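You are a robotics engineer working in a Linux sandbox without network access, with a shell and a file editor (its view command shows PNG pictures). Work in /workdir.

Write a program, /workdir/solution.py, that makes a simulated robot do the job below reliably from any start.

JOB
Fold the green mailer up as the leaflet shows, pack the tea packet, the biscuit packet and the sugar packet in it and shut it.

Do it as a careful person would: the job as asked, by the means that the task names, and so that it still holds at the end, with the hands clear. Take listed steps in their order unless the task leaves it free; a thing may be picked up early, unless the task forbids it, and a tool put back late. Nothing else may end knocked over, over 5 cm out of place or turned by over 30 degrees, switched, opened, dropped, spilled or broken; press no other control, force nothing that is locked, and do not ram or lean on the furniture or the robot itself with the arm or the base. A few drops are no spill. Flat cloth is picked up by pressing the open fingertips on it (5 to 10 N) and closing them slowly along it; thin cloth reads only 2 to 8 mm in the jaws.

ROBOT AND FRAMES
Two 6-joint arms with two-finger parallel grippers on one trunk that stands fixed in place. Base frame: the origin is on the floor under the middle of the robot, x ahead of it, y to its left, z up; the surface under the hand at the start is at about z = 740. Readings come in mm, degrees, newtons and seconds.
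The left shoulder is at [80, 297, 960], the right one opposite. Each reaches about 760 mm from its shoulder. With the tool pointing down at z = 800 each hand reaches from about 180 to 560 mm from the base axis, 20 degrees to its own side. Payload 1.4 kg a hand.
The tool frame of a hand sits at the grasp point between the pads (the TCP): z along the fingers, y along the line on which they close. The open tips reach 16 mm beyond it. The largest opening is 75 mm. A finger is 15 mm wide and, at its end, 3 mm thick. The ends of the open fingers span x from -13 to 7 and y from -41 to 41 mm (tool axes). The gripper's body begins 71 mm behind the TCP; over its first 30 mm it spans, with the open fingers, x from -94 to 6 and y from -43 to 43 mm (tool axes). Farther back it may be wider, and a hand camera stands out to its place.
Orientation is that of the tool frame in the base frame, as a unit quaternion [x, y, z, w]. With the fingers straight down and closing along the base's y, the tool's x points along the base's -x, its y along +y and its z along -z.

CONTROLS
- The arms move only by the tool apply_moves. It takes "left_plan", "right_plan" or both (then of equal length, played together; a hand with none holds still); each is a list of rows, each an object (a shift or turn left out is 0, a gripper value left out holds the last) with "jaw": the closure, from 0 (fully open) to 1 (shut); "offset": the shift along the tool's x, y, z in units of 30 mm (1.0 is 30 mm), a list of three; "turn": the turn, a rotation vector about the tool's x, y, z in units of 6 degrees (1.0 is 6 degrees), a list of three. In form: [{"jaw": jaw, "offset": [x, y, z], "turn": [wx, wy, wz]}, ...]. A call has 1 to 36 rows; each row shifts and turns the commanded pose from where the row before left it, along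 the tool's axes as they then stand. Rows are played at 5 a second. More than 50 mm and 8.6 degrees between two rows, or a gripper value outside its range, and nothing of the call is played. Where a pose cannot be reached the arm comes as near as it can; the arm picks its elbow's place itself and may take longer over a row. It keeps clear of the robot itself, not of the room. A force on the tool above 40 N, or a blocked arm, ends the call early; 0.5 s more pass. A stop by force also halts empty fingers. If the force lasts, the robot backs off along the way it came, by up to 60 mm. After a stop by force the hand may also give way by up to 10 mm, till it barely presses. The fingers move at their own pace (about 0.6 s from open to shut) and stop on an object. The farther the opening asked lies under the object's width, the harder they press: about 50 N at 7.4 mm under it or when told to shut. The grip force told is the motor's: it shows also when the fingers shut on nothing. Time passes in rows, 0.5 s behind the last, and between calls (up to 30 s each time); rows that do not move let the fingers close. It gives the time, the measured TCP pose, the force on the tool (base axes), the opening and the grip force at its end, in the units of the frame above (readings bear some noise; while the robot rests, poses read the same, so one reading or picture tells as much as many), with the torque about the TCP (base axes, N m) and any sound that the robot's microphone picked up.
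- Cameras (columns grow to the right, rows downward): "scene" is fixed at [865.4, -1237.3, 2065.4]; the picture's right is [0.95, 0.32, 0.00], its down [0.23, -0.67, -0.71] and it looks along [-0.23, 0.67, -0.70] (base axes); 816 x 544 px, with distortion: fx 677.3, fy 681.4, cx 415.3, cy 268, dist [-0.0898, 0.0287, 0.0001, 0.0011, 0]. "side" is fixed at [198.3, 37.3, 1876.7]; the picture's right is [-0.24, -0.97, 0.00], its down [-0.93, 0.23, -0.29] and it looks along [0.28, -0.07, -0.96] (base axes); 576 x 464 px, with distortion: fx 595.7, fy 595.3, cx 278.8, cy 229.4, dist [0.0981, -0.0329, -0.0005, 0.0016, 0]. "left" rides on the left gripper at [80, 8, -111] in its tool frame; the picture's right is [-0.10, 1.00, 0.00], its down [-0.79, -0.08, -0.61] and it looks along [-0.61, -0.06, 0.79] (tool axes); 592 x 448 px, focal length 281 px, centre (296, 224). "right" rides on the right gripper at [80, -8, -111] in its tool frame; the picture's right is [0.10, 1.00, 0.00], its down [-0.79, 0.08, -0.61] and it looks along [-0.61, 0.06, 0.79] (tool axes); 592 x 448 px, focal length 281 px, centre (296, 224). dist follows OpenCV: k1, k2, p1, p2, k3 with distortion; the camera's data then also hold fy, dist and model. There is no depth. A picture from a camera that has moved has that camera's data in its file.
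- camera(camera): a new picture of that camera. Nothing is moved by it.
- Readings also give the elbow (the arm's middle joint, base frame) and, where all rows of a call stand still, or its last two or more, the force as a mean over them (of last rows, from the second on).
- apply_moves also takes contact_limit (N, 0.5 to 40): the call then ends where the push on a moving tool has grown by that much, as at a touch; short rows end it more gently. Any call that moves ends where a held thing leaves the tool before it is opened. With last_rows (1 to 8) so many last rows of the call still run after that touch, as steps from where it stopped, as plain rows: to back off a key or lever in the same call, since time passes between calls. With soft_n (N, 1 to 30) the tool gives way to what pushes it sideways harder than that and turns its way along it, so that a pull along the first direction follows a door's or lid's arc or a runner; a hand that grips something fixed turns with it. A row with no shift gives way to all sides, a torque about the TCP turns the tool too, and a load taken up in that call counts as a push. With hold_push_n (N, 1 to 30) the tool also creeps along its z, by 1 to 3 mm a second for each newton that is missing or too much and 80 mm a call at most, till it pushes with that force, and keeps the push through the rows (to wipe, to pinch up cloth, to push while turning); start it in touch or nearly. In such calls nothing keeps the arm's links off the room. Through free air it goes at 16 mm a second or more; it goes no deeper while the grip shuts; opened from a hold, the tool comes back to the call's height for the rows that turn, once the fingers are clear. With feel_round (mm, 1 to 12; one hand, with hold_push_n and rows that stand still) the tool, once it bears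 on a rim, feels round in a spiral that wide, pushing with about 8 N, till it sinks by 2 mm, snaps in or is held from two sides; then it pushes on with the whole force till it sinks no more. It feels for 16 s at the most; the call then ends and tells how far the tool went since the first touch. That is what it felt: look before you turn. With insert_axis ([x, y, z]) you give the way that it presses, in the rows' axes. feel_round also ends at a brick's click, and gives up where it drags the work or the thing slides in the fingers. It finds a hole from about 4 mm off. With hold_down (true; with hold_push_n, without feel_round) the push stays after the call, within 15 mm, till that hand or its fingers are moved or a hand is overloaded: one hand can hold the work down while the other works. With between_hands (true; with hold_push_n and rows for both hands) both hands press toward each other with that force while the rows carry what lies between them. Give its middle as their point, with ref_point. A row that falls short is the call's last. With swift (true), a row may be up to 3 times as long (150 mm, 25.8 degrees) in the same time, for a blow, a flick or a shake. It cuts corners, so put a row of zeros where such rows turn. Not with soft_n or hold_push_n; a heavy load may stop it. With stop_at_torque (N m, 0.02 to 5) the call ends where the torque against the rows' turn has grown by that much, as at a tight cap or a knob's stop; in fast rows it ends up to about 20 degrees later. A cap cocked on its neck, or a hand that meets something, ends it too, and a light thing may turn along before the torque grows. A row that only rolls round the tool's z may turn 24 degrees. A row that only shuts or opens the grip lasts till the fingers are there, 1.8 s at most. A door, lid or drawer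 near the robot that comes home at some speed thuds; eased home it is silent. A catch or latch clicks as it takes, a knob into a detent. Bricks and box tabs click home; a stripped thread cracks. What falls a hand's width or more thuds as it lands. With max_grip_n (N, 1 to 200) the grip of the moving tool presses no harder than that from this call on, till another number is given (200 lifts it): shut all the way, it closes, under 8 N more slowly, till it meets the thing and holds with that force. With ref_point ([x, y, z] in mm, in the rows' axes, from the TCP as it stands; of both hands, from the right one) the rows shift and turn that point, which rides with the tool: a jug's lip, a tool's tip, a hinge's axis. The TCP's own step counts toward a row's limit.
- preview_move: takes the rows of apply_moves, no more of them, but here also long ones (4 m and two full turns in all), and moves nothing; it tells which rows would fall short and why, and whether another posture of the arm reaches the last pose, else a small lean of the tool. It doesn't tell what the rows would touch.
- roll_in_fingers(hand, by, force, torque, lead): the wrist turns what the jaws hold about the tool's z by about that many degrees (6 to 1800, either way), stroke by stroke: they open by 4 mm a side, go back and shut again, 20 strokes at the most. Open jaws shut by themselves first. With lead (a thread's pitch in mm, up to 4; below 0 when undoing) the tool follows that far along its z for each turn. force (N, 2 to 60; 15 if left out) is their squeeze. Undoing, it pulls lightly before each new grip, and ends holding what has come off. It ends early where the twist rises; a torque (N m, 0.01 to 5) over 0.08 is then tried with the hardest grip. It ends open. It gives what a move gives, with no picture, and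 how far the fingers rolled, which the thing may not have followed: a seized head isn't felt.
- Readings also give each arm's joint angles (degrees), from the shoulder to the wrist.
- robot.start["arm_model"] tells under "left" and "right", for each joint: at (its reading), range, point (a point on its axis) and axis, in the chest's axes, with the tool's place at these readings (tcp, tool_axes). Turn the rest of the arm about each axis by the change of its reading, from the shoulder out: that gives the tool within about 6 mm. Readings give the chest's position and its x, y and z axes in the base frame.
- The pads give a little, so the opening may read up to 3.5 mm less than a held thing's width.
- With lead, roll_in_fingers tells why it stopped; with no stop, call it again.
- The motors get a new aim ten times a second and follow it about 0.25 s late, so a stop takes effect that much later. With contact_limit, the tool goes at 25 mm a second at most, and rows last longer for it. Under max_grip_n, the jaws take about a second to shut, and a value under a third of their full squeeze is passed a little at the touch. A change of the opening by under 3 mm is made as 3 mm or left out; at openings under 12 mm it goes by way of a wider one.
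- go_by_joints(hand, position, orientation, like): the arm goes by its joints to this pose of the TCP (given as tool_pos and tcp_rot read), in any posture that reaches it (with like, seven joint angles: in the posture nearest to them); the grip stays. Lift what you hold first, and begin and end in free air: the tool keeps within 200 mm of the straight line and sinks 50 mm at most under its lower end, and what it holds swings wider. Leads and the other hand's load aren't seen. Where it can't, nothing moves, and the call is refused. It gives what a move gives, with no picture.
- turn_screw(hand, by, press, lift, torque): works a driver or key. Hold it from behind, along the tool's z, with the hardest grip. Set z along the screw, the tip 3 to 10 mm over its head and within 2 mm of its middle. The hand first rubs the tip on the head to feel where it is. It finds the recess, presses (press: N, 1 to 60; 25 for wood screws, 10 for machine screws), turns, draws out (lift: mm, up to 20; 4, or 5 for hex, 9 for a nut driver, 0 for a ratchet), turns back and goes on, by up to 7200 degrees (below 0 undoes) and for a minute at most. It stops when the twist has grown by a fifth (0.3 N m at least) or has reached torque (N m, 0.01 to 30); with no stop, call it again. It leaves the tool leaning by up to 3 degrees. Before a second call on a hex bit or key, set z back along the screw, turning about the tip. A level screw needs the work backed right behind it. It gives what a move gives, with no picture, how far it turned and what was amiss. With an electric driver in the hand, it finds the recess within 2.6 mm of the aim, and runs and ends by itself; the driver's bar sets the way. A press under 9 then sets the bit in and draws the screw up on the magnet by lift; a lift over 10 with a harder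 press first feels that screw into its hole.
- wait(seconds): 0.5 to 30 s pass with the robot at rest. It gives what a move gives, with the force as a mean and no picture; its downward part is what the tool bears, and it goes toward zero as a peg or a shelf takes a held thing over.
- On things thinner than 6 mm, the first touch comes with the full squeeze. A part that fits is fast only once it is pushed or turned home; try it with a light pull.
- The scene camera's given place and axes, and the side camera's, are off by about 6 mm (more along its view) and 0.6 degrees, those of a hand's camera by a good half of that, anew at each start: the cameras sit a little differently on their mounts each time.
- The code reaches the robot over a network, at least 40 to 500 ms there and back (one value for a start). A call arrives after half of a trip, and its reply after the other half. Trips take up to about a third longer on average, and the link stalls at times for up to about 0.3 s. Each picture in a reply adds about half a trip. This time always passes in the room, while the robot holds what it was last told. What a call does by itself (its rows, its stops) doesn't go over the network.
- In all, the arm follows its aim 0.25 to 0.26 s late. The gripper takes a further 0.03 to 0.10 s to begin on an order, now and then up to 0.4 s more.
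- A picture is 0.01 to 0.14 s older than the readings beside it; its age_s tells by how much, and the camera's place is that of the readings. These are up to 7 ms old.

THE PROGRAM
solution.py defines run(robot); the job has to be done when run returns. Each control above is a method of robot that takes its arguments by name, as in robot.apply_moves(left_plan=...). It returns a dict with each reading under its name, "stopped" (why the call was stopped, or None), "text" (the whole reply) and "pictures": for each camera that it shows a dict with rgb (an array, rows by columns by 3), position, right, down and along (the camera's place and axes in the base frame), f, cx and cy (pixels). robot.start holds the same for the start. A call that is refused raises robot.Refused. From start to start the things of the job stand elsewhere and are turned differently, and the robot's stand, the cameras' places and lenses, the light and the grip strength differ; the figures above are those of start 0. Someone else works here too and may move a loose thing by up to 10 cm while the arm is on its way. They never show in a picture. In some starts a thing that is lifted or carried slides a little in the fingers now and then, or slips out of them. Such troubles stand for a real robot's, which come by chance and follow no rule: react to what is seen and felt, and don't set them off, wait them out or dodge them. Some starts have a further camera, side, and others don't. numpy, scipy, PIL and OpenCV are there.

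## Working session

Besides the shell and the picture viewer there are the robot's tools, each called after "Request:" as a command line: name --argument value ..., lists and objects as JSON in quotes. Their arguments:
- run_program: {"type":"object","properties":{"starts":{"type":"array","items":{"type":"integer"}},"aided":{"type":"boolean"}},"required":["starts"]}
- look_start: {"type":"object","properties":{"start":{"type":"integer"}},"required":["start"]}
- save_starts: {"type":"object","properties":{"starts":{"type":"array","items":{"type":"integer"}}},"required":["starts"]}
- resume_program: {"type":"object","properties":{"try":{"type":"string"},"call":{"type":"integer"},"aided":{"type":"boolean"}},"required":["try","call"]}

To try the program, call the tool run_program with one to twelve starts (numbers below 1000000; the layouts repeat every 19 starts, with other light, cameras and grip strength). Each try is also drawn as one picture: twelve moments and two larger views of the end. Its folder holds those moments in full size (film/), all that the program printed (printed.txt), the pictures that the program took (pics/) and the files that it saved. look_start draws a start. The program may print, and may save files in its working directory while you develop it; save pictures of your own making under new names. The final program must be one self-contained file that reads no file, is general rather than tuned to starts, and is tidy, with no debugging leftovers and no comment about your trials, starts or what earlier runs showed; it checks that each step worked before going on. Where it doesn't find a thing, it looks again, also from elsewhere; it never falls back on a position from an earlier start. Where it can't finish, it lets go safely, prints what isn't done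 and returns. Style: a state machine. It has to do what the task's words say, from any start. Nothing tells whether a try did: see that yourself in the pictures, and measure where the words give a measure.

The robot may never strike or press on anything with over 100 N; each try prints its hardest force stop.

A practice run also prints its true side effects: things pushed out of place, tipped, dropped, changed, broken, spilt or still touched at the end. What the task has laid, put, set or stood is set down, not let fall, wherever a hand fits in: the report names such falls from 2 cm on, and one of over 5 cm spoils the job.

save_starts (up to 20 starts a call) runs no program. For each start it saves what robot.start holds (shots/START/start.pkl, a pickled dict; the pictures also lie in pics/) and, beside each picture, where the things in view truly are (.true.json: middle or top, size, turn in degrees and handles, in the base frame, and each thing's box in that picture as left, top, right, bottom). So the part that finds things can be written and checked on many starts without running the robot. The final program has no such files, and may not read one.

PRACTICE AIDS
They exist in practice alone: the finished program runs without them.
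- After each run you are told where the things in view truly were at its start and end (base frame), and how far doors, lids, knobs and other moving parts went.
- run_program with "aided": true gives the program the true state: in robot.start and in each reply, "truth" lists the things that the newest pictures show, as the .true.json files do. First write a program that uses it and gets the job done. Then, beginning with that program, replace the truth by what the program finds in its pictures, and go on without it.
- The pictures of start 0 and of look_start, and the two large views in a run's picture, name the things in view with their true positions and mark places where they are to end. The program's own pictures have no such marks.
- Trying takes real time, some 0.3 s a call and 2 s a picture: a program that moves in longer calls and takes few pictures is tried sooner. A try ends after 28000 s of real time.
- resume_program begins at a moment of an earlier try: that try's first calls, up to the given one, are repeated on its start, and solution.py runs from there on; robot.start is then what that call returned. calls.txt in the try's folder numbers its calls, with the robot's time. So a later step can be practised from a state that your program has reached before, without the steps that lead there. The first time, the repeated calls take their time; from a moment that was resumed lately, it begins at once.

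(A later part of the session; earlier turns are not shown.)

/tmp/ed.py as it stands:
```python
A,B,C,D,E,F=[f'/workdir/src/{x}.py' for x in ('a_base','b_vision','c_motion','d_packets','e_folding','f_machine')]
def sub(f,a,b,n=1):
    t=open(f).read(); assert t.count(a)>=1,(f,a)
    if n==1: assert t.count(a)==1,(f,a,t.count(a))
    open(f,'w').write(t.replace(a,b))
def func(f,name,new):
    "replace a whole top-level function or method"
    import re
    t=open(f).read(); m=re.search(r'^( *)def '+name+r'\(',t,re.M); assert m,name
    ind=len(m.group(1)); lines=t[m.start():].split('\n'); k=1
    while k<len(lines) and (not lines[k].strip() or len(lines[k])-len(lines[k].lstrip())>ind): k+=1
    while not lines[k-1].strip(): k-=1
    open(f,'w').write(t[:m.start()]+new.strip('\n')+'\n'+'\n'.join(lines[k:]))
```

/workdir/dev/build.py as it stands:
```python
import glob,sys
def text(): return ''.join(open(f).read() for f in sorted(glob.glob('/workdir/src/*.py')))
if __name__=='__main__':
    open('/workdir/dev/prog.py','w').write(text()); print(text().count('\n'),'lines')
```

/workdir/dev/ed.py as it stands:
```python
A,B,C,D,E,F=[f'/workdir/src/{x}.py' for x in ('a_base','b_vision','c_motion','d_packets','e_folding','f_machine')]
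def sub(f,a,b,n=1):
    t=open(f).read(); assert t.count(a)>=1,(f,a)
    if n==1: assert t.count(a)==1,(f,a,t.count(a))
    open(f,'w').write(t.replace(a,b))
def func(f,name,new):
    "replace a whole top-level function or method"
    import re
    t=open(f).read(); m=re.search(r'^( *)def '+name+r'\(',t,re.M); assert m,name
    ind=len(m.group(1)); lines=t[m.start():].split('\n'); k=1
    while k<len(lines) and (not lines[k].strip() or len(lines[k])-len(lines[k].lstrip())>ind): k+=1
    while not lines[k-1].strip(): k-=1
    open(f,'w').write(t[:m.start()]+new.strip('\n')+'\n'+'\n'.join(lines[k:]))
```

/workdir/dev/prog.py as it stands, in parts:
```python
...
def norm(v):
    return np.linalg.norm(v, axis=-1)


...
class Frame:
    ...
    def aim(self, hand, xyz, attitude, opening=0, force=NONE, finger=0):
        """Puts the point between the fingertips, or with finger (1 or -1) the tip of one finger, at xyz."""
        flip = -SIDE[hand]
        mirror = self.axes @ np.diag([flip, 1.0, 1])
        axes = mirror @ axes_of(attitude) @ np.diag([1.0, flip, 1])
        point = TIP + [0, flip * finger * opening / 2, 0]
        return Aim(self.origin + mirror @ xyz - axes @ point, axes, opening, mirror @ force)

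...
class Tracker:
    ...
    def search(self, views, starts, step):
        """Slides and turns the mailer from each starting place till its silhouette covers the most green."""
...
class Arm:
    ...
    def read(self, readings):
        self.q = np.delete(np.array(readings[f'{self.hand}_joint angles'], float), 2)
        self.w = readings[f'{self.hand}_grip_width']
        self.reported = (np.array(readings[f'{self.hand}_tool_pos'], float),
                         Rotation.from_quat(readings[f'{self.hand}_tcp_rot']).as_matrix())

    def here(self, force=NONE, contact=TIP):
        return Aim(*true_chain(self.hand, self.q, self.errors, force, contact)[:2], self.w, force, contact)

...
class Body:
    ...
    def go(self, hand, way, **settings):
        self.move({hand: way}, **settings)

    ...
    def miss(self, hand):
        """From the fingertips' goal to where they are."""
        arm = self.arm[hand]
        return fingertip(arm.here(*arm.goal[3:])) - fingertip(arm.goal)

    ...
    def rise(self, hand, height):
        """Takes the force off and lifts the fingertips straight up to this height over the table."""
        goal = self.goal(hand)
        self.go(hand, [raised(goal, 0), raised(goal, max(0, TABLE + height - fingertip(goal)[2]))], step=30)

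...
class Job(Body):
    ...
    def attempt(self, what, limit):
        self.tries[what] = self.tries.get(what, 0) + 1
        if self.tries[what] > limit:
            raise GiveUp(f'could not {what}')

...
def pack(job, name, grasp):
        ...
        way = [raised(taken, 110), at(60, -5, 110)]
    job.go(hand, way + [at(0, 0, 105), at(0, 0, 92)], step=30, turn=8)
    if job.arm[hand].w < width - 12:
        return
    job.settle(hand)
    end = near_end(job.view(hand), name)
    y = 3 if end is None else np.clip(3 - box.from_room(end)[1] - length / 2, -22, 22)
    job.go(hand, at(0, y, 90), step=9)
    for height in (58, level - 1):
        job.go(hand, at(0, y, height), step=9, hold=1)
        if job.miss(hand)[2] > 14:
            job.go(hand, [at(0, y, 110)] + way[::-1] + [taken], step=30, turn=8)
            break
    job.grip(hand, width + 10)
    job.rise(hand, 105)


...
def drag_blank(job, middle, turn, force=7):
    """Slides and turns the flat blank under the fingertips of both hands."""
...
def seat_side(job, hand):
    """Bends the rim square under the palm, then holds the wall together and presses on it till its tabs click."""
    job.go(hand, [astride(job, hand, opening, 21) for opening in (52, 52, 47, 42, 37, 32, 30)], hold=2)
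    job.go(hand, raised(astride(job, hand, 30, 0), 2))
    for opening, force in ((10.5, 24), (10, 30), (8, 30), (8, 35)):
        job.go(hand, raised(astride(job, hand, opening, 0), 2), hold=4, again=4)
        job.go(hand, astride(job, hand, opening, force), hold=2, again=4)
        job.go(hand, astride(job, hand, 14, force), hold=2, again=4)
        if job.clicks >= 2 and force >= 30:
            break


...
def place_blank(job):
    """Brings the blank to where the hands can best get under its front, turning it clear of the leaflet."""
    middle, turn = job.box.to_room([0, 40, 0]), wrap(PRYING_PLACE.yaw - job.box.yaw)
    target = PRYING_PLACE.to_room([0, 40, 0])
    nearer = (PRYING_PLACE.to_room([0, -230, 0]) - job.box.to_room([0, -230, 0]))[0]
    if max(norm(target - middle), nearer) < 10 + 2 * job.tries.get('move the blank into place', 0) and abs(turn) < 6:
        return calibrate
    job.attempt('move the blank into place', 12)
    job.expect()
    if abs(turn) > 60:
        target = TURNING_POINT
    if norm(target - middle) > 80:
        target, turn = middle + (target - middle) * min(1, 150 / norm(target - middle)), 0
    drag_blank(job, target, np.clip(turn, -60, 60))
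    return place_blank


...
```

```bash
cd /workdir; for s in 68 77 81; do echo == $s; awk '/STATE side_walls/{f=1} /STATE fill_box/{f=0} f' runs/095_start$s/log.txt | grep -E "STATE|LOOK|seat_side|click|right_back" | sed -E 's/<[a-z_]+:[0-9]+//; s/clock.*//' | cut -c1-200 | head -64; done
```

```text
== 68
STATE side_walls call 274 t 636 
STATE side_walls call 292 t 685 
  LOOK 1.2s 295 conf 0.95 box (418.0, 8.0, 741.0, -91.0, 0) err [-5.5 -2.7] -0.4 | fron?=89 back?=74 lid?=-8 Loute=49 Lrim=4(+3) LFear=88 LBear=91 RFear=83 RBear?=92 Rwing=-12
   296 right_back_wall:1566  r at[75 2 97] e[3 0 -3] F[-1 -3 1] w60.0 g0 | 
   297 right_back_wall:1567  r at[75 8 84] e[3 0 -2] F[0 -3 1] w60.0 g0 | 
   300 right_back_wall:1569  r at[66 16 81] e[-6 8 11] F[0 -2 13] w59.9 g0 | RBear=102 back=72 box(418,8,744,-91,2)
   301 right_back_wall:1570  r at[63 -5 74] e[-9 0 6] F[0 2 10] w59.9 g0 | RBear=108 back=92 box(419,8,741,-90,0)
   302 right_back_wall:1571  r at[65 -5 71] e[-7 0 3] F[1 2 8] w47.9 g0 | RBear=105
STATE side_walls call 303 t 709 
  LOOK 0.4s 306 conf 0.93 box (419.0, 8.0, 741.0, -90.0, 0) err [-4.7 -2.8] -0.9 | fron?=88 back?=85 lid?=-8 Loute=49 Lrim=4(+3) LFear=88 LBear=91 RFear=83 RBear?=92 Rwing=-12
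   325 right_back_wall:1566  r at[74 4 97] e[2 2 -3] F[-1 0 1] w60.4 g0 | box(421,8,742,-91,0)
   326 right_back_wall:1567  r at[73 8 85] e[1 0 -1] F[0 -4 1] w60.4 g0 | 
   327 right_back_wall:1569  r at[69 12 77] e[-3 4 7] F[0 -3 12] w60.0 g0 | RBear=99
   328 right_back_wall:1570  r at[66 6 76] e[-6 11 8] F[0 2 9] w60.2 g0 | back=91
   329 right_back_wall:1571  r at[67 8 75] e[-5 13 7] F[0 3 8] w48.5 g0 | box(419,8,741,-92,0)
   333 seat_side:1608  r at[68 4 73] e[-4 9 5] F[1 0 11] w48.5 g0 | Linne=68 RBear=92 Lrim=95
   334 seat_side:1608  l at[76 8 17] e[-4 -3 -4] F[-2 1 20] w30.8 g5 | Linne=66 LBear=91
   334 seat_side:1608  l at[76 8 17] e[-4 -3 -4] F[-2 1 20] w30.8 g5 | 
   335 seat_side:1609  l at[81 7 18] e[1 -4 -5] F[-1 -1 -2] w30.8 g5 | 
   339 seat_side:1611  r at[69 3 72] e[-3 8 4] F[0 2 11] w48.5 g0 | Linne=109 Lrim=69 fron=89 LBear=90 box(420,4,742,-92,0)
   340 seat_side:1611  l at[87 6 20] e[-3 -5 -3] F[-3 1 -3] w10.8 g3 | 
   340 seat_side:1611  l at[87 6 20] e[-3 -5 -3] F[-3 1 -3] w10.8 g3 | 
   341 seat_side:1612  l at[82 9 19] e[-8 -2 -2] F[-1 -2 23] w10.6 g3 | 
   342 seat_side:1613  l at[80 9 19] e[-8 -2 -2] F[1 -3 23] w13.7 g0 | 
   343 seat_side:1611  l at[88 9 21] e[-2 -2 -2] F[0 -2 0] w10.4 g4 | 
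   344 seat_side:1612  l at[83 7 14] e[-7 -4 -7] F[-1 0 29] w10.4 g3 | 
   345 seat_side:1613  l at[80 8 15] e[-8 -3 -6] F[0 -2 26] w14.4 g0 | 
   346 seat_side:1611  l at[88 10 20] e[-2 -1 -3] F[-1 -1 -3] w8.7 g24 | Linne=111
   347 seat_side:1612  l at[84 8 15] e[-7 -3 -6] F[-2 0 29] w8.7 g25 | 
   348 seat_side:1613  l at[80 8 15] e[-8 -3 -6] F[0 -1 27] w13.7 g0 | Linne=109
   349 seat_side:1611  l at[89 11 21] e[-2 0 -2] F[-1 -1 0] w9.1 g12 | Linne=111
   350 seat_side:1612  l at[83 9 14] e[-7 -2 -7] F[-3 -1 34] w9.1 g11 | 
   351 seat_side:1613  l at[80 9 15] e[-8 -2 -6] F[1 -3 32] w14.1 g0 | Linne=109
STATE side_walls call 359 t 830 
  LOOK 1.2s 362 conf 0.91 box (422.0, 2.0, 741.0, -91.0, 0) err [-4.4 -2.6] -0.7 | fron?=89 back?=91 lid?=-8 Loute=90 Lrim=69 Linne=109(-53) LFear=90(-8) LBear?=90 RFear=82 RBear=82 Rwing=-12
   378 right_back_wall:1566  r at[73 4 97] e[1 2 -3] F[0 -1 2] w60.2 g0 | 
   379 right_back_wall:1567  r at[72 6 84] e[0 -2 -2] F[0 -3 1] w60.2 g0 | 
   383 right_back_wall:1569  r at[69 9 75] e[-3 1 5] F[2 -1 14] w60.0 g0 | RBear=90
   384 right_back_wall:1570  r at[67 8 75] e[-5 13 7] F[0 2 8] w60.4 g0 | RBear=92
   385 right_back_wall:1571  r at[68 10 75] e[-4 15 7] F[1 3 8] w48.5 g1 | box(420,3,741,-93,0)
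   386 seat_side:1608  l at[78 10 20] e[-2 -1 -1] F[0 -1 19] w31.7 g0 | Linne=107 RBear=91
   387 seat_side:1609  l at[81 11 23] e[1 0 0] F[0 0 -2] w31.5 g0 | 
   391 seat_side:1611  r at[69 8 72] e[-3 13 4] F[-1 3 9] w48.6 g1 | Linne=109 box(420,1,742,-93,0)
   396 seat_side:1611  l at[89 11 23] e[-1 0 0] F[-2 0 -2] w10.6 g2 | 
   396 seat_side:1611  l at[89 11 23] e[-1 0 0] F[-2 0 -2] w10.6 g2 | 
   397 seat_side:1612  l at[85 12 19] e[-5 1 -2] F[0 -1 23] w10.6 g3 | 
   398 seat_side:1613  l at[81 12 20] e[-7 1 -1] F[1 -1 22] w13.7 g0 | RBear=90
   399 seat_side:1611  l at[89 12 21] e[-1 1 -2] F[0 0 -1] w10.3 g3 | 
   400 seat_side:1612  l at[85 10 16] e[-5 -1 -5] F[-1 1 29] w10.3 g2 | 
   401 seat_side:1613  l at[81 11 16] e[-7 0 -5] F[1 -2 27] w14.2 g0 | 
   402 seat_side:1611  l at[90 12 21] e[0 1 -2] F[0 -1 -2] w9.1 g9 | Linne=111
   403 seat_side:1612  l at[86 10 14] e[-4 -1 -7] F[0 -1 28] w9.1 g9 | 
   404 seat_side:1613  l at[81 11 16] e[-7 0 -5] F[2 -2 27] w14.1 g0 | Linne=109
   405 seat_side:1611  l at[90 12 21] e[-1 1 -2] F[0 -1 -4] w9.1 g10 | Linne=111
   406 seat_side:1612  l at[84 10 15] e[-6 -1 -6] F[-1 1 33] w9.1 g9 | 
    ! 407 heard: click, click
   407 seat_side:1613  l at[81 9 13] e[-7 -2 -8] F[1 -3 30] w14.2 g0 | Linne=89 Lrim=90
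STATE side_walls call 415 t 949 
  LOOK 0.5s 418 conf 0.90 box (419.0, -7.0, 741.0, -93.0, 0) err [-4.4 -2.6] -0.9 | fron?=90 back?=91 lid?=-9 Loute=90 Lrim=90 Linne=89 LFear=90 LBear?=90 RFear=82 RBear=76 Rwing=-12
STATE ears call 418 t 954 
STATE ears call 430 t 979 
  LOOK 0.5s 433 conf 0.90 box (418.0, 10.0, 741.0, -90.0, 0) err [-5.6 -3.8] -0.9 | fron?=90 back?=91 lid?=-9 Loute=90 Lrim=90 Linne=89 LFear=90 LBear=90 RFear=82 RBear?=76 Rwing=-12
STATE ears call 447 t 1022 
  LOOK 1.4s 450 conf 0.91 box (418.0, 9.0, 741.0, -90.0, 0) err [-4.7 -1.2] -0.7 | fron?=90 back?=91 lid?=-9 Loute=90 Lrim=90 Linne=89 LFear=90 LBear=90 RFear=82 RBear?=93 Rwing=-12
== 77
STATE side_walls call 285 t 568 
STATE side_walls call 303 t 611 
  LOOK 1.2s 306 conf 0.93 box (421.0, 4.0, 741.0, -92.0, 0) err [-4.7 -1.2] 0.2 | fron?=87 back?=74 lid?=-11 Loute=48 Lrim=4(+3) LFear=88 LBear?=91 RFear=83 RBear=90 Rwing=-8
   307 right_back_wall:1566  r at[73 2 98] e[1 0 -2] F[0 -4 0] w60.1 g0 | 
   308 right_back_wall:1567  r at[73 8 85] e[1 0 -1] F[0 -2 1] w60.1 g0 | LBear=89
   309 right_back_wall:1569  r at[67 14 81] e[-5 6 11] F[0 -2 12] w59.8 g0 | RBear=99 box(421,4,743,-92,1)
   310 right_back_wall:1570  r at[62 -5 74] e[-10 0 6] F[0 1 9] w59.8 g0 | back=92 RBear=103 box(424,4,741,-91,0)
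   311 right_back_wall:1571  r at[65 -6 71] e[-7 -1 3] F[0 1 8] w47.7 g0 | RBear=100
STATE side_walls call 312 t 630 
  LOOK 0.4s 315 conf 0.94 box (424.0, 4.0, 741.0, -91.0, 0) err [-5.  -1.6] 0.1 | fron?=86 back?=85 lid?=-11 Loute=48 Lrim=4(+3) LFear=88 LBear=89 RFear=83 RBear?=90 Rwing=-8
   334 right_back_wall:1566  r at[72 5 99] e[0 3 -1] F[0 -4 1] w60.1 g0 | 
   335 right_back_wall:1567  r at[71 6 83] e[-1 -2 -3] F[0 -3 1] w60.1 g0 | 
   339 right_back_wall:1569  r at[67 12 79] e[-5 4 9] F[1 -4 14] w59.8 g0 | RBear=99
   340 right_back_wall:1570  r at[64 3 78] e[-8 8 10] F[0 2 9] w60.1 g0 | back=91 RBear=102 Lrim=93
   341 right_back_wall:1571  r at[65 6 77] e[-7 11 9] F[0 2 9] w48.0 g0 | RBear=101
   342 seat_side:1608  l at[78 9 18] e[-2 -2 -3] F[0 1 19] w30.4 g5 | Linne=65 Lrim=98 fron=87
   343 seat_side:1609  l at[82 7 19] e[2 -4 -4] F[1 -2 -3] w30.1 g4 | 
   347 seat_side:1611  r at[69 4 72] e[-3 9 4] F[0 -2 12] w48.0 g0 | RBear=90 Linne=110 Lrim=69 box(422,1,742,-92,0)
   348 seat_side:1611  l at[88 8 21] e[-1 -3 -2] F[-1 1 -2] w10.5 g1 | 
   348 seat_side:1611  l at[88 8 21] e[-1 -3 -2] F[-1 1 -2] w10.5 g1 | 
   349 seat_side:1612  l at[85 9 20] e[-5 -2 -1] F[0 -1 23] w10.5 g2 | 
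   350 seat_side:1613  l at[81 10 21] e[-7 -1 0] F[2 -3 25] w14.6 g0 | 
   351 seat_side:1611  l at[89 10 22] e[-1 -1 -1] F[1 0 0] w10.5 g3 | 
   352 seat_side:1612  l at[86 9 16] e[-4 -2 -5] F[-2 0 31] w10.5 g2 | 
   353 seat_side:1613  l at[82 10 17] e[-6 -1 -4] F[1 -2 28] w14.3 g0 | 
   354 seat_side:1611  l at[89 11 22] e[-1 0 -1] F[-1 -1 -2] w8.7 g22 | Linne=111
   355 seat_side:1612  l at[86 10 16] e[-5 -1 -5] F[-1 0 30] w8.7 g23 | 
   356 seat_side:1613  l at[82 10 17] e[-6 -1 -4] F[2 -3 28] w13.9 g0 | Linne=106 Lrim=71
   357 seat_side:1611  l at[89 11 22] e[-2 0 -1] F[-1 -1 -2] w9.0 g10 | Linne=111 Lrim=69
   358 seat_side:1612  l at[85 10 16] e[-5 -1 -5] F[-1 0 33] w9.0 g10 | 
   359 seat_side:1613  l at[82 9 16] e[-6 -2 -5] F[2 -4 34] w14.3 g0 | Linne=109
STATE side_walls call 367 t 731 
  LOOK 1.1s 370 conf 0.90 box (425.0, -3.0, 741.0, -92.0, 0) err [-4.9 -0.8] 0.3 | fron?=87 back?=91 lid?=-11 Loute=90 Lrim=69(+5) Linne=109(-53) LFear=90(-8) LBear?=90 RFear=83 RBear=75 Rwing=-8
   387 right_back_wall:1566  r at[73 6 98] e[1 4 -2] F[0 -3 0] w59.5 g0 | 
   388 right_back_wall:1567  r at[71 8 83] e[-1 0 -3] F[-1 -2 0] w59.5 g0 | 
   390 right_back_wall:1569  r at[71 11 74] e[-1 3 4] F[2 -4 13] w59.2 g0 | RBear=78
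   391 right_back_wall:1570  r at[67 9 75] e[-5 14 7] F[0 4 7] w59.8 g0 | RBear=81
   392 right_back_wall:1571  r at[68 11 74] e[-4 16 6] F[0 4 8] w47.7 g2 | box(425,-2,741,-93,0)
   393 seat_side:1608  l at[80 12 21] e[0 1 0] F[0 -2 22] w29.8 g0 | Linne=107 fron=88
   394 seat_side:1609  l at[83 10 22] e[3 -1 -1] F[-1 0 -1] w29.8 g0 | 
   395 seat_side:1611  l at[88 10 22] e[-1 -1 -1] F[-2 2 -1] w10.8 g3 | RBear=85 Linne=109 box(425,-5,741,-93,0)
   396 seat_side:1612  l at[84 12 21] e[-5 1 0] F[1 -3 24] w10.8 g3 | 
   397 seat_side:1613  l at[81 12 21] e[-7 1 0] F[3 -3 25] w13.9 g0 | 
   398 seat_side:1611  l at[89 11 22] e[-1 0 -1] F[-1 0 0] w10.2 g1 | 
    ! 399 heard: click, click
   399 seat_side:1612  l at[86 9 14] e[-4 -2 -7] F[-1 0 29] w9.9 g0 | Linne=90 Lrim=90
   400 seat_side:1613  l at[82 10 16] e[-6 -1 -5] F[1 -2 27] w13.9 g0 | 
STATE side_walls call 408 t 807 
  LOOK 0.5s 411 conf 0.89 box (426.0, -11.0, 741.0, -94.0, 0) err [-4.9 -1.5] 0.1 | fron?=88 back?=91 lid?=-11 Loute=90 Lrim=90 Linne=89 LFear=90 LBear?=90 RFear=83 RBear=72 Rwing=-8
STATE ears call 411 t 811 
STATE ears call 423 t 832 
  LOOK 0.5s 426 conf 0.91 box (418.0, 7.0, 741.0, -91.0, 0) err [-4.9 -2. ] -0.2 | fron?=89 back?=91 lid?=-11 Loute=90 Lrim=90 Linne=89 LFear=90 LBear=90 RFear=83 RBear?=72 Rwing=-8
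STATE ears call 438 t 868 
  LOOK 1.3s 441 conf 0.89 box (419.0, 6.0, 741.0, -91.0, 0) err [-4.8 -0.1] -0.1 | fron?=89 back?=91 lid?=-11 Loute=90 Lrim=90 Linne=89 LFear=90 LBear=90 RFear=83 RBear?=94 Rwing=-8
STATE side_walls call 441 t 874 
STATE side_walls call 460 t 919 
  LOOK 1.1s 463 conf 0.90 box (417.0, 6.0, 741.0, -91.0, 0) err [-3.6  0.5] 0.3 | fron?=90 back?=91 lid?=-11 Loute=90 Lrim=90 Linne=89 LFear=90 LBear=90 Route=48 Rrim=1(+5) RFear=87 RBear?=94 Rwing=-8
   478 seat_side:1608  r at[75 11 19] e[-5 0 -2] F[-2 0 20] w31.0 g5 | RBear=90 Rinne=64
   479 seat_side:1609  r at[80 9 20] e[0 -2 -3] F[0 -1 -4] w30.7 g4 | 
   483 seat_side:1611  l at[41 -59 42] e[-2 1 -2] F[4 -1 15] w2.2 g33 | Rinne=110 Rrim=69 box(419,6,742,-91,0)
   484 seat_side:1611  r at[89 9 22] e[-1 -2 -1] F[1 0 -4] w10.2 g5 | 
   484 seat_side:1611  r at[89 9 22] e[-1 -2 -1] F[1 0 -4] w10.2 g5 | 
   485 seat_side:1612  r at[83 9 20] e[-7 -2 -1] F[0 1 25] w10.2 g5 | 
   486 seat_side:1613  r at[81 12 22] e[-7 1 1] F[1 -2 24] w14.3 g0 | 
== 81
STATE side_walls call 298 t 587 
STATE side_walls call 317 t 631 
  LOOK 1.2s 320 conf 0.94 box (426.0, 1.0, 741.0, -92.0, 0) err [-4.1  2.1] -0.1 | fron?=89 back?=75 lid?=-6 Loute=48 LFear=88 LBear?=91 RFear=83 RBear=90 Rwing=-22
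   321 right_back_wall:1566  r at[76 3 98] e[4 1 -2] F[1 -3 2] w60.0 g0 | 
   322 right_back_wall:1567  r at[75 12 88] e[3 4 2] F[0 -2 1] w60.0 g0 | 
   326 right_back_wall:1569  r at[68 7 80] e[-4 -1 10] F[1 -3 13] w59.5 g0 | RBear=100 back=79
   327 right_back_wall:1570  r at[66 -4 74] e[-6 1 6] F[1 3 8] w59.8 g0 | RBear=104 back=92 box(428,0,741,-91,0)
   328 right_back_wall:1571  r at[68 -4 72] e[-4 1 4] F[0 2 9] w47.8 g0 | RBear=100
STATE side_walls call 329 t 652 
  LOOK 0.4s 332 conf 0.94 box (428.0, 0.0, 741.0, -91.0, 0) err [-3.5  2. ] -0.3 | fron?=89 back?=87 Loute=48 LFear=88 LBear=90 RFear=83 RBear?=90 Rwing=-22
   352 right_back_wall:1566  r at[76 2 97] e[4 0 -3] F[0 0 2] w60.5 g0 | 
   353 right_back_wall:1567  r at[74 6 84] e[2 -2 -2] F[-1 -4 1] w60.5 g0 | 
   355 right_back_wall:1569  r at[69 11 77] e[-3 3 7] F[1 -2 13] w60.2 g0 | RBear=96
   356 right_back_wall:1570  r at[69 4 76] e[-3 9 8] F[1 2 9] w60.3 g0 | back=91
   357 right_back_wall:1571  r at[70 7 76] e[-2 12 8] F[0 3 8] w48.3 g0 | RBear=95 box(426,0,741,-93,0)
   358 seat_side:1608  l at[77 11 18] e[-3 0 -3] F[-2 0 18] w30.9 g6 | Linne=64
   359 seat_side:1609  l at[80 8 19] e[0 -3 -4] F[0 0 -3] w30.2 g3 | RBear=97 Lrim=98 box(426,0,743,-93,1)
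   363 seat_side:1611  r at[71 5 72] e[-1 10 4] F[2 1 12] w48.3 g1 | RBear=90 Lrim=69 Linne=109 box(425,-4,742,-92,0)
   364 seat_side:1611  l at[86 8 22] e[-4 -3 -1] F[1 -3 -1] w10.9 g4 | 
   364 seat_side:1611  l at[86 8 22] e[-4 -3 -1] F[1 -3 -1] w10.9 g4 | 
   365 seat_side:1612  l at[85 10 19] e[-4 -1 -2] F[0 -2 25] w10.7 g3 | 
   366 seat_side:1613  l at[81 11 20] e[-7 0 -1] F[2 -2 24] w13.8 g0 | 
   367 seat_side:1611  l at[86 11 21] e[-4 0 -2] F[0 -1 0] w10.6 g4 | 
   368 seat_side:1612  l at[87 10 15] e[-3 -1 -6] F[0 1 30] w10.6 g3 | 
   369 seat_side:1613  l at[84 10 16] e[-4 -1 -5] F[2 -2 30] w13.6 g1 | 
   370 seat_side:1611  l at[87 12 19] e[-3 1 -4] F[-2 0 0] w8.8 g25 | Linne=111
   371 seat_side:1612  l at[88 10 16] e[-2 -1 -5] F[0 -2 31] w8.8 g25 | 
   372 seat_side:1613  l at[84 10 16] e[-4 -1 -5] F[3 -3 30] w14.2 g2 | RBear=91 Linne=106
   373 seat_side:1611  l at[88 11 19] e[-3 0 -4] F[-2 2 -4] w8.3 g50 | Linne=111
   374 seat_side:1612  l at[88 10 16] e[-2 -1 -5] F[1 -2 39] w8.3 g50 | 
   375 seat_side:1613  l at[82 9 16] e[-6 -2 -5] F[5 -2 37] w16.3 g21 | Lrim=73 Linne=100
STATE side_walls call 387 t 757 
  LOOK 1.1s 390 conf 0.91 box (426.0, -8.0, 741.0, -93.0, 0) err [-2.7  2.6] 0.2 | fron?=90 back?=91 lid?=-5 Loute=90 Lrim=70 Linne=108(-53) LFear=90(-6) LBear?=90 RFear=82 RBear=75 Rwing=-22
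STATE side_walls call 402 t 783 
  LOOK 0.5s 405 conf 0.89 box (418.0, 3.0, 741.0, -91.0, 0) err [-3.5  2. ] -0.1 | fron?=90 back?=91 lid?=-6 Loute=90 Lrim=70(-12) Linne=108(-53) LFear=90(-7) LBear=90 RFear=82 RBear?=75 Rwing=-22
   422 right_back_wall:1566  r at[72 4 100] e[0 2 0] F[-1 0 1] w60.5 g0 | 
   423 right_back_wall:1567  r at[72 7 85] e[0 -1 -1] F[0 -4 2] w60.5 g0 | 
   424 right_back_wall:1569  r at[70 11 73] e[-2 3 3] F[1 -3 13] w60.0 g0 | RBear=78
   425 right_back_wall:1570  r at[68 3 72] e[-4 8 4] F[1 2 8] w60.5 g0 | RBear=76 back=91
   426 right_back_wall:1571  r at[69 5 72] e[-3 10 4] F[0 4 8] w48.3 g1 | box(416,3,741,-92,0)
   427 seat_side:1608  l at[79 12 18] e[-1 1 -3] F[-1 1 20] w28.3 g2 | Loute=89 Lrim=92 Linne=73
   428 seat_side:1609  l at[81 16 25] e[1 5 2] F[0 -1 -2] w28.2 g0 | RBear=77 Lrim=84 Linne=79
   429 seat_side:1611  l at[84 15 26] e[-5 4 3] F[-3 3 -1] w10.4 g1 | RBear=82 Lrim=68 Linne=110 box(417,-3,742,-92,0)
   430 seat_side:1612  l at[84 13 19] e[-6 2 -2] F[0 0 24] w10.7 g2 | Lrim=71 Linne=109
    ! 431 heard: click, click
   431 seat_side:1613  l at[81 14 19] e[-7 3 -2] F[1 -1 22] w13.6 g0 | Lrim=91 Linne=89
   432 seat_side:1611  l at[86 17 25] e[-4 6 2] F[-1 0 -2] w10.2 g1 | RBear=80 box(417,0,744,-92,1)
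   433 seat_side:1612  l at[89 7 13] e[-1 -4 -8] F[0 0 30] w10.2 g1 | RBear=73 box(413,1,741,-91,0)
   434 seat_side:1613  l at[86 8 14] e[-2 -3 -7] F[2 -3 29] w14.4 g1 | 
STATE side_walls call 442 t 859 
  LOOK 0.6s 445 conf 0.89 box (413.0, -9.0, 741.0, -95.0, 0) err [-3.2  2.3] 0.1 | fron?=90 back?=91 Loute=90 Lrim=91 Linne=89 LFear=90 LBear?=90 RFear=82 RBear=72 Rwing=-22
STATE ears call 445 t 863 
STATE ears call 457 t 895 
  LOOK 1.3s 460 conf 0.89 box (414.0, -10.0, 741.0, -95.0, 0) err [-3.4  3.5] 0.2 | fron?=90 back?=91 lid?=-6 Loute=90 Lrim=91 Linne=89 LFear=90 LBear?=90 RFear=82 RBear=95 Rwing=-22
STATE side_walls call 460 t 902 
STATE side_walls call 479 t 946 
  LOOK 1.1s 482 conf 0.89 box (411.0, -8.0, 741.0, -94.0, 0) err [-3.3  3.7] -0.1 | fron?=91 back?=91 Loute=90 Lrim=91 Linne=89 LFear=90 LBear?=90 Route=49 Rrim=1(+6) RFear=87 RBear=95 Rwing=-22
   497 seat_side:1608  r at[77 11 16] e[-3 0 -5] F[0 1 18] w30.7 g5 | RBear=90 Rinne=64
   498 seat_side:1609  r at[82 10 17] e[2 -1 -6] F[1 -1 -5] w30.6 g4 | 
    ! 499 heard: click, click | stopped in row 4 (right hand): the held thing left the tool; the commanded pose is now the measured one
   502 seat_side:1611  l at[41 -58 45] e[-2 2 2] F[5 -3 18] w2.2 g35 | Rinne=99 Rrim=80
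   503 seat_side:1611  r at[91 10 20] e[1 -1 -3] F[-2 3 -3] w10.6 g1 | 
   503 seat_side:1611  r at[91 10 20] e[1 -1 -3] F[-2 3 -3] w10.6 g1 | 
   504 seat_side:1612  r at[88 7 14] e[-2 -4 -7] F[-1 1 23] w10.6 g0 | Rinne=89 Rrim=91
```

```bash
cd /workdir; cat > /tmp/c1.py <<'E'
import glob,re,sys
for run in sys.argv[1:]:
  for d in sorted(glob.glob(f'runs/{run}_*')):
    L=open(d+'/log.txt').read().split('\n'); out=[];cur=None; pend=False; base=None
    for l in L:
        if 'STATE' in l and cur: out.append(cur); cur=None
        if 'click' in l: pend=True
        m=re.search(r'(\d+) seat_side:(\d+)\S* +([lr]) at\[([-\d ]+)\] e\[([-\d ]+)\] F\[([-\d ]+)\] w([\d.]+) g(\d+)',l)
        if m:
            at=[int(x) for x in m[4].split()]
            if at[2]>35: continue
            if cur is None: cur=m[3]+':'; base=int(m[2]); last=None
            k=int(m[2])-base
            if k==4: cur+=f' [{at[0]},{at[1]},{at[2]} F{m[6].split()[2]} w{m[7]}]'
            if pend: cur+=f' CLICK@{k}'; pend=False
    print(d[5:], *[ '\n      '+o.split('CLICK')[0]+('CLICK'+o.split('CLICK')[1][:2] if 'CLICK' in o else '') for o in out])
E
python3 /tmp/c1.py 094 095
```

```text
094_start21 
      l: [85,9,19 F24 w10.6] [85,8,15 F30 w10.3] [86,8,15 F28 w8.7] CLICK@5 
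      r: [89,10,20 F27 w10.3] [91,10,15 F29 w9.5] CLICK@4
094_start29 
      l: [85,9,20 F24 w11.2] [86,7,13 F28 w9.5] CLICK@4 
      r: [84,9,19 F24 w10.5] [84,9,19 F24 w10.5] [86,10,17 F28 w10.2] [85,10,16 F28 w8.8] CLICK@5
094_start38 
      l: [83,11,21 F24 w10.8] [85,10,16 F28 w10.1] [85,11,16 F29 w8.7] [84,11,17 F34 w8.5] 
      l: [82,11,20 F24 w10.6] [83,9,16 F28 w10.1] [83,9,16 F28 w8.7] CLICK@5 
      r: [85,10,20 F24 w10.8] [87,11,16 F27 w9.4] CLICK@4
094_start41 
      l: [82,9,18 F22 w10.7] [82,9,18 F22 w10.7] [83,7,15 F27 w8.5] CLICK@5 
      r: [87,10,19 F23 w10.5] [88,9,16 F30 w10.3] [90,12,15 F27 w9.4] CLICK@4
094_start47 
      l: [86,9,19 F27 w10.4] [87,10,16 F33 w10.4] [89,10,16 F31 w8.9] CLICK@5 
      r: [84,9,18 F24 w10.1] [84,9,16 F29 w10.2] [84,10,15 F26 w9.2] CLICK@4
094_start61 
      l: [86,8,18 F25 w10.0] [89,9,13 F28 w9.6] CLICK@4 
      r: [93,10,20 F27 w10.8] [94,12,17 F32 w10.4] [95,12,17 F30 w8.8] CLICK@5
094_start68 
      l: CLICK@3 
      r: CLICK@3
094_start70 
      l: [85,8,18 F24 w10.5] [86,9,14 F29 w10.1] CLICK@4 
      r: [88,9,21 F28 w10.5] [91,10,17 F34 w10.3] [92,10,16 F30 w9.2] CLICK@4
094_start71 
      l: [86,8,19 F26 w10.6] [88,8,17 F31 w8.4] [88,8,16 F31 w8.6] CLICK@5 
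      r: [86,9,17 F23 w10.7] [86,7,13 F27 w10.0] CLICK@4
094_start72
094_start73 
      l: [86,9,18 F24 w10.5] [88,8,13 F27 w9.6] CLICK@4 
      r: CLICK@3
094_start74 
      l: [87,8,19 F25 w10.1] [89,7,13 F29 w9.6] CLICK@4 
      r: [87,9,21 F26 w10.4] [90,10,17 F33 w10.4] [92,11,17 F32 w8.6] CLICK@5
095_start21 
      l: [84,10,19 F27 w10.6] [85,7,13 F30 w10.3] CLICK@4 
      r: [88,9,18 F24 w9.5] CLICK@4
095_start47 
      l: [85,7,20 F26 w10.9] [89,9,15 F31 w9.6] CLICK@4 
      r: CLICK@3
095_start68 
      l: [82,9,19 F23 w10.6] [83,7,14 F29 w10.4] [84,8,15 F29 w8.7] [83,9,14 F34 w9.1] 
      l: [85,12,19 F23 w10.6] [85,10,16 F29 w10.3] [86,10,14 F28 w9.1] [84,10,15 F33 w9.1] CLICK@5 
      r: [86,10,17 F21 w9.7] CLICK@4
095_start70 
      l: CLICK@3 
      r: CLICK@3
095_start72 
      l: [87,8,19 F26 w10.8] [87,5,14 F30 w10.1] CLICK@4 
      r: [88,10,18 F24 w10.6] [89,9,14 F28 w9.5] CLICK@4
095_start76 
      l: [85,9,18 F23 w10.4] [85,8,13 F29 w9.7] CLICK@4 
      r: [85,10,20 F25 w10.6] [86,11,15 F29 w9.9] CLICK@4
095_start77 
      l: [85,9,20 F23 w10.5] [86,9,16 F31 w10.5] [86,10,16 F30 w8.7] [85,10,16 F33 w9.0] 
      l: [84,12,21 F24 w10.8] [86,9,14 F29 w9.9] CLICK@4 
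      r: [83,9,20 F25 w10.2] [86,9,16 F29 w10.2] [87,11,17 F27 w8.7] CLICK@5
095_start78 
      l: [84,9,20 F25 w10.4] [85,9,15 F28 w9.4] CLICK@4 
      r: [87,10,20 F26 w10.8] CLICK@4
095_start81 
      l: [85,10,19 F25 w10.7] [87,10,15 F30 w10.6] [88,10,16 F31 w8.8] [88,10,16 F39 w8.3] 
      l: [84,13,19 F24 w10.7] CLICK@5 
      r: CLICK@3
095_start82 
      l: [83,9,19 F24 w10.6] [87,9,13 F27 w9.6] CLICK@4 
      r: [85,9,19 F23 w10.8] [85,9,16 F30 w10.3] [88,11,14 F28 w9.1] CLICK@4
095_start83 
      l: [84,9,19 F23 w10.5] [86,8,14 F27 w9.6] CLICK@4 
      r: CLICK@3
095_start84 
      l: CLICK@3 
      r: CLICK@3
```

```bash
cd /workdir; cat > /tmp/e2.py <<'E'
import sys; sys.path.insert(0,'/workdir/dev')
from ed import *
sub(E,"for opening, force in ((10.5, 24), (10, 30), (8, 30), (8, 35)):","for opening, force in ((10.5, 24), (9.7, 30), (9, 30), (8, 30), (9.3, 34), (8.5, 34)):")
sub(F,"""    if max(norm(target - middle), nearer) < 10 + 2 * job.tries.get('move the blank into place', 0) and abs(turn) < 6:
        return calibrate
    job.attempt('move the blank into place', 12)
""","""    drags = job.tries.get('move the blank into place', 0)
    if max(norm(target - middle), nearer) < 10 + 2 * drags and abs(turn) < 6 + 0.25 * drags:
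        return calibrate
    job.attempt('move the blank into place', 14)
""")
sub(F,"drag_blank(job, target, np.clip(turn, -60, 60))","drag_blank(job, target, np.clip(turn + np.clip(turn, -4, 4), -60, 60))")
sub(D,"""    for height in (58, level - 1):
        job.go(hand, at(0, y, height), step=9, hold=1)
        if job.miss(hand)[2] > 14:
""","""    for aim in (at(0, y, 58), at(0, y, level - 1)):
        with suppress(Halt):
            job.go(hand, aim, step=9, hold=1, again=0)
        if job.arm[hand].w < width - 12:
            return job.rise(hand, 105)
        if (job.arm[hand].here().p - aim.p)[2] > 14:
""")
E
python3 /tmp/e2.py; python3 dev/build.py; sed -n '/^def pack(/,/^def lies_inside/p' src/d_packets.py; python3 -m pyflakes dev/prog.py 2>&1 | head; awk 'length>120' dev/prog.py | wc -l; awk 'length>125' dev/prog.py | wc -l
```

```text
1999 lines
def pack(job, name, grasp):
    """Lays a packet on the middle of the floor, or on the packets there. If it meets something, takes it back."""
    if not pick(job, name, grasp):
        return
    job.expect()
    hand, box, (length, width, _) = grasp.hand, job.box, PACKETS[name]
    attitude, level = leaning(0, GRASP_TILT), CARD + sum(PACKETS[other][2] for other in job.packed)

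    def at(x, y, z, opening=0):
        return box.aim(hand, (x, y, z + 2 + clearance(attitude)), attitude, opening)

    taken = job.goal(hand)
    if box.tip_of(hand, taken)[0] > 300:
        way = [raised(taken, 20), at(300, 0, 40), at(200, -10, 110), at(60, -5, 110)]
    else:
        way = [raised(taken, 110), at(60, -5, 110)]
    job.go(hand, way + [at(0, 0, 105), at(0, 0, 92)], step=30, turn=8)
    if job.arm[hand].w < width - 12:
        return
    job.settle(hand)
    end = near_end(job.view(hand), name)
    y = 3 if end is None else np.clip(3 - box.from_room(end)[1] - length / 2, -22, 22)
    job.go(hand, at(0, y, 90), step=9)
    for aim in (at(0, y, 58), at(0, y, level - 1)):
        with suppress(Halt):
            job.go(hand, aim, step=9, hold=1, again=0)
        if job.arm[hand].w < width - 12:
            return job.rise(hand, 105)
        if (job.arm[hand].here().p - aim.p)[2] > 14:
            job.go(hand, [at(0, y, 110)] + way[::-1] + [taken], step=30, turn=8)
            break
    job.grip(hand, width + 10)
    job.rise(hand, 105)


def lies_inside(job, name):
python3.13: No module named pyflakes
15
1
```

```bash
cd /workdir; cat > /tmp/e3.py <<'E'
import sys; sys.path.insert(0,'/workdir/dev')
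from ed import *
sub(D,"""            return job.rise(hand, 105)
""","""            job.rise(hand, 105)
            return
""")
E
python3 /tmp/e3.py; python3 dev/build.py; cat > /tmp/u.py <<'E'
import ast,re,collections
src=open('/workdir/dev/prog.py').read(); t=ast.parse(src)
uses=collections.Counter()
for n in ast.walk(t):
    if isinstance(n,ast.Name) and isinstance(n.ctx,ast.Load): uses[n.id]+=1
    if isinstance(n,ast.Attribute) and isinstance(n.ctx,ast.Load): uses[n.attr]+=1
for n in ast.walk(t):
    if isinstance(n,(ast.FunctionDef,ast.ClassDef)) and not uses[n.name] and not n.name.startswith('__'): print('unused def',n.name)
    if isinstance(n,ast.alias) and not uses[n.asname or n.name]: print('unused import',n.name)
    if isinstance(n,ast.Attribute) and isinstance(n.ctx,ast.Store) and not uses[n.attr]: print('unused attr',n.attr)
for n in t.body:
    if isinstance(n,ast.Assign):
        for x in ast.walk(n):
            if isinstance(x,ast.Name) and isinstance(x.ctx,ast.Store) and not uses[x.id]: print('unused global',x.id)
for f in ast.walk(t):
    if isinstance(f,ast.FunctionDef):
        loads={x.id for x in ast.walk(f) if isinstance(x,ast.Name) and isinstance(x.ctx,ast.Load)}
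        st={x.id for x in ast.walk(f) if isinstance(x,ast.Name) and isinstance(x.ctx,ast.Store)}|{a.arg for a in f.args.args}
        for s in st-loads-{'_','self'}: print('unused local',f.name,s)
for i,l in enumerate(src.split('\n')):
    if len(l)>120: print(i+1,len(l),l)
E
python3 /tmp/u.py
```

```text
2000 lines
unused def run
126 124     centres = np.array([pivots[1:3].mean(0), pivots[2:4].mean(0), pivots[3], pivots[4], chain.p + chain.R @ [-30, 0, -110]])
408 122         cut_width = ((view.project(point - axes[..., 2] * np.where(upper, CARD, -CARD)[:, None]) - pixel) * across).sum(1)
677 126         best = min((least_squares(lambda x: outside(outline(x), border) + 0.5, [*start[:2], yaw], loss='soft_l1', max_nfev=25)
965 124 SURVEY = (((350, 230, 280), (25, -90, 0), 75), ((350, 210, 240), (15, -45, -50), 75), ((150, 260, 290), (30, -90, -50), 75),
1068 123     centres, radii = np.vstack([aim.p + BODY_BALLS[:, :3] @ aim.R.T for aim in aims]), np.tile(BODY_BALLS[:, 3], len(aims))
1372 123         return box.aim(R, point - inward * clearance(attitude, opening, -1, inward), attitude, opening, force * inward, -1)
1385 121     job.go(R, [lift(5, 1), lift(15, 2), lift(25, 2.5)] + [lift(angle, 2.7) for angle in (40, 55, 70, 85, 100, 110, 117)],
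1410 123         job.go(L, [at(angle, np.interp(angle, (45, 130, 142, 170), (0, 5.5, 6, 10))) for angle in angles if angle > start],
1530 122     force = -np.interp(bend, (60, 105, 135, 178), (2.5, 2, 3, 4)), 0, -np.interp(bend, (60, 90, 135, 178), (2, 4, 4.5, 3))
1583 125         return against(box, hand, 'right outer', (143, 6), {'right outer': angle}, leaning(tilt, 34), push, opening, -1, gap)
1590 125         job.go(hand, [side_aim(box, hand, 38, 15, 55, 64, 0, 90, 15), side_aim(box, hand, *ways[0, :4], 0, 45, 15)], step=20)
1636 123 WING_WAY = np.array([(24, 52, 6, 58, 0, 3.6), (42, 46, 6, 60, 20, 3.6), (60, 41, 4, 62, 44, 3.6), (77, 38, 2, 64, 64, 3.5),
1696 122     """Folds the tuck in with one finger, lowers the lid with the other till the tuck has entered, and presses it shut."""
1709 121         attitude = (rx(lean or np.degrees(np.arctan2(span[2], span[1]))) @ tool(np.interp(lid, (8, 40), (45, 38)), 0, 0))
1875 121     return [side_angles(hand, outer, *bend) for outer in range(0, 97, 6) for bend in bends if outer > 30 or bend[0] < 50]
```

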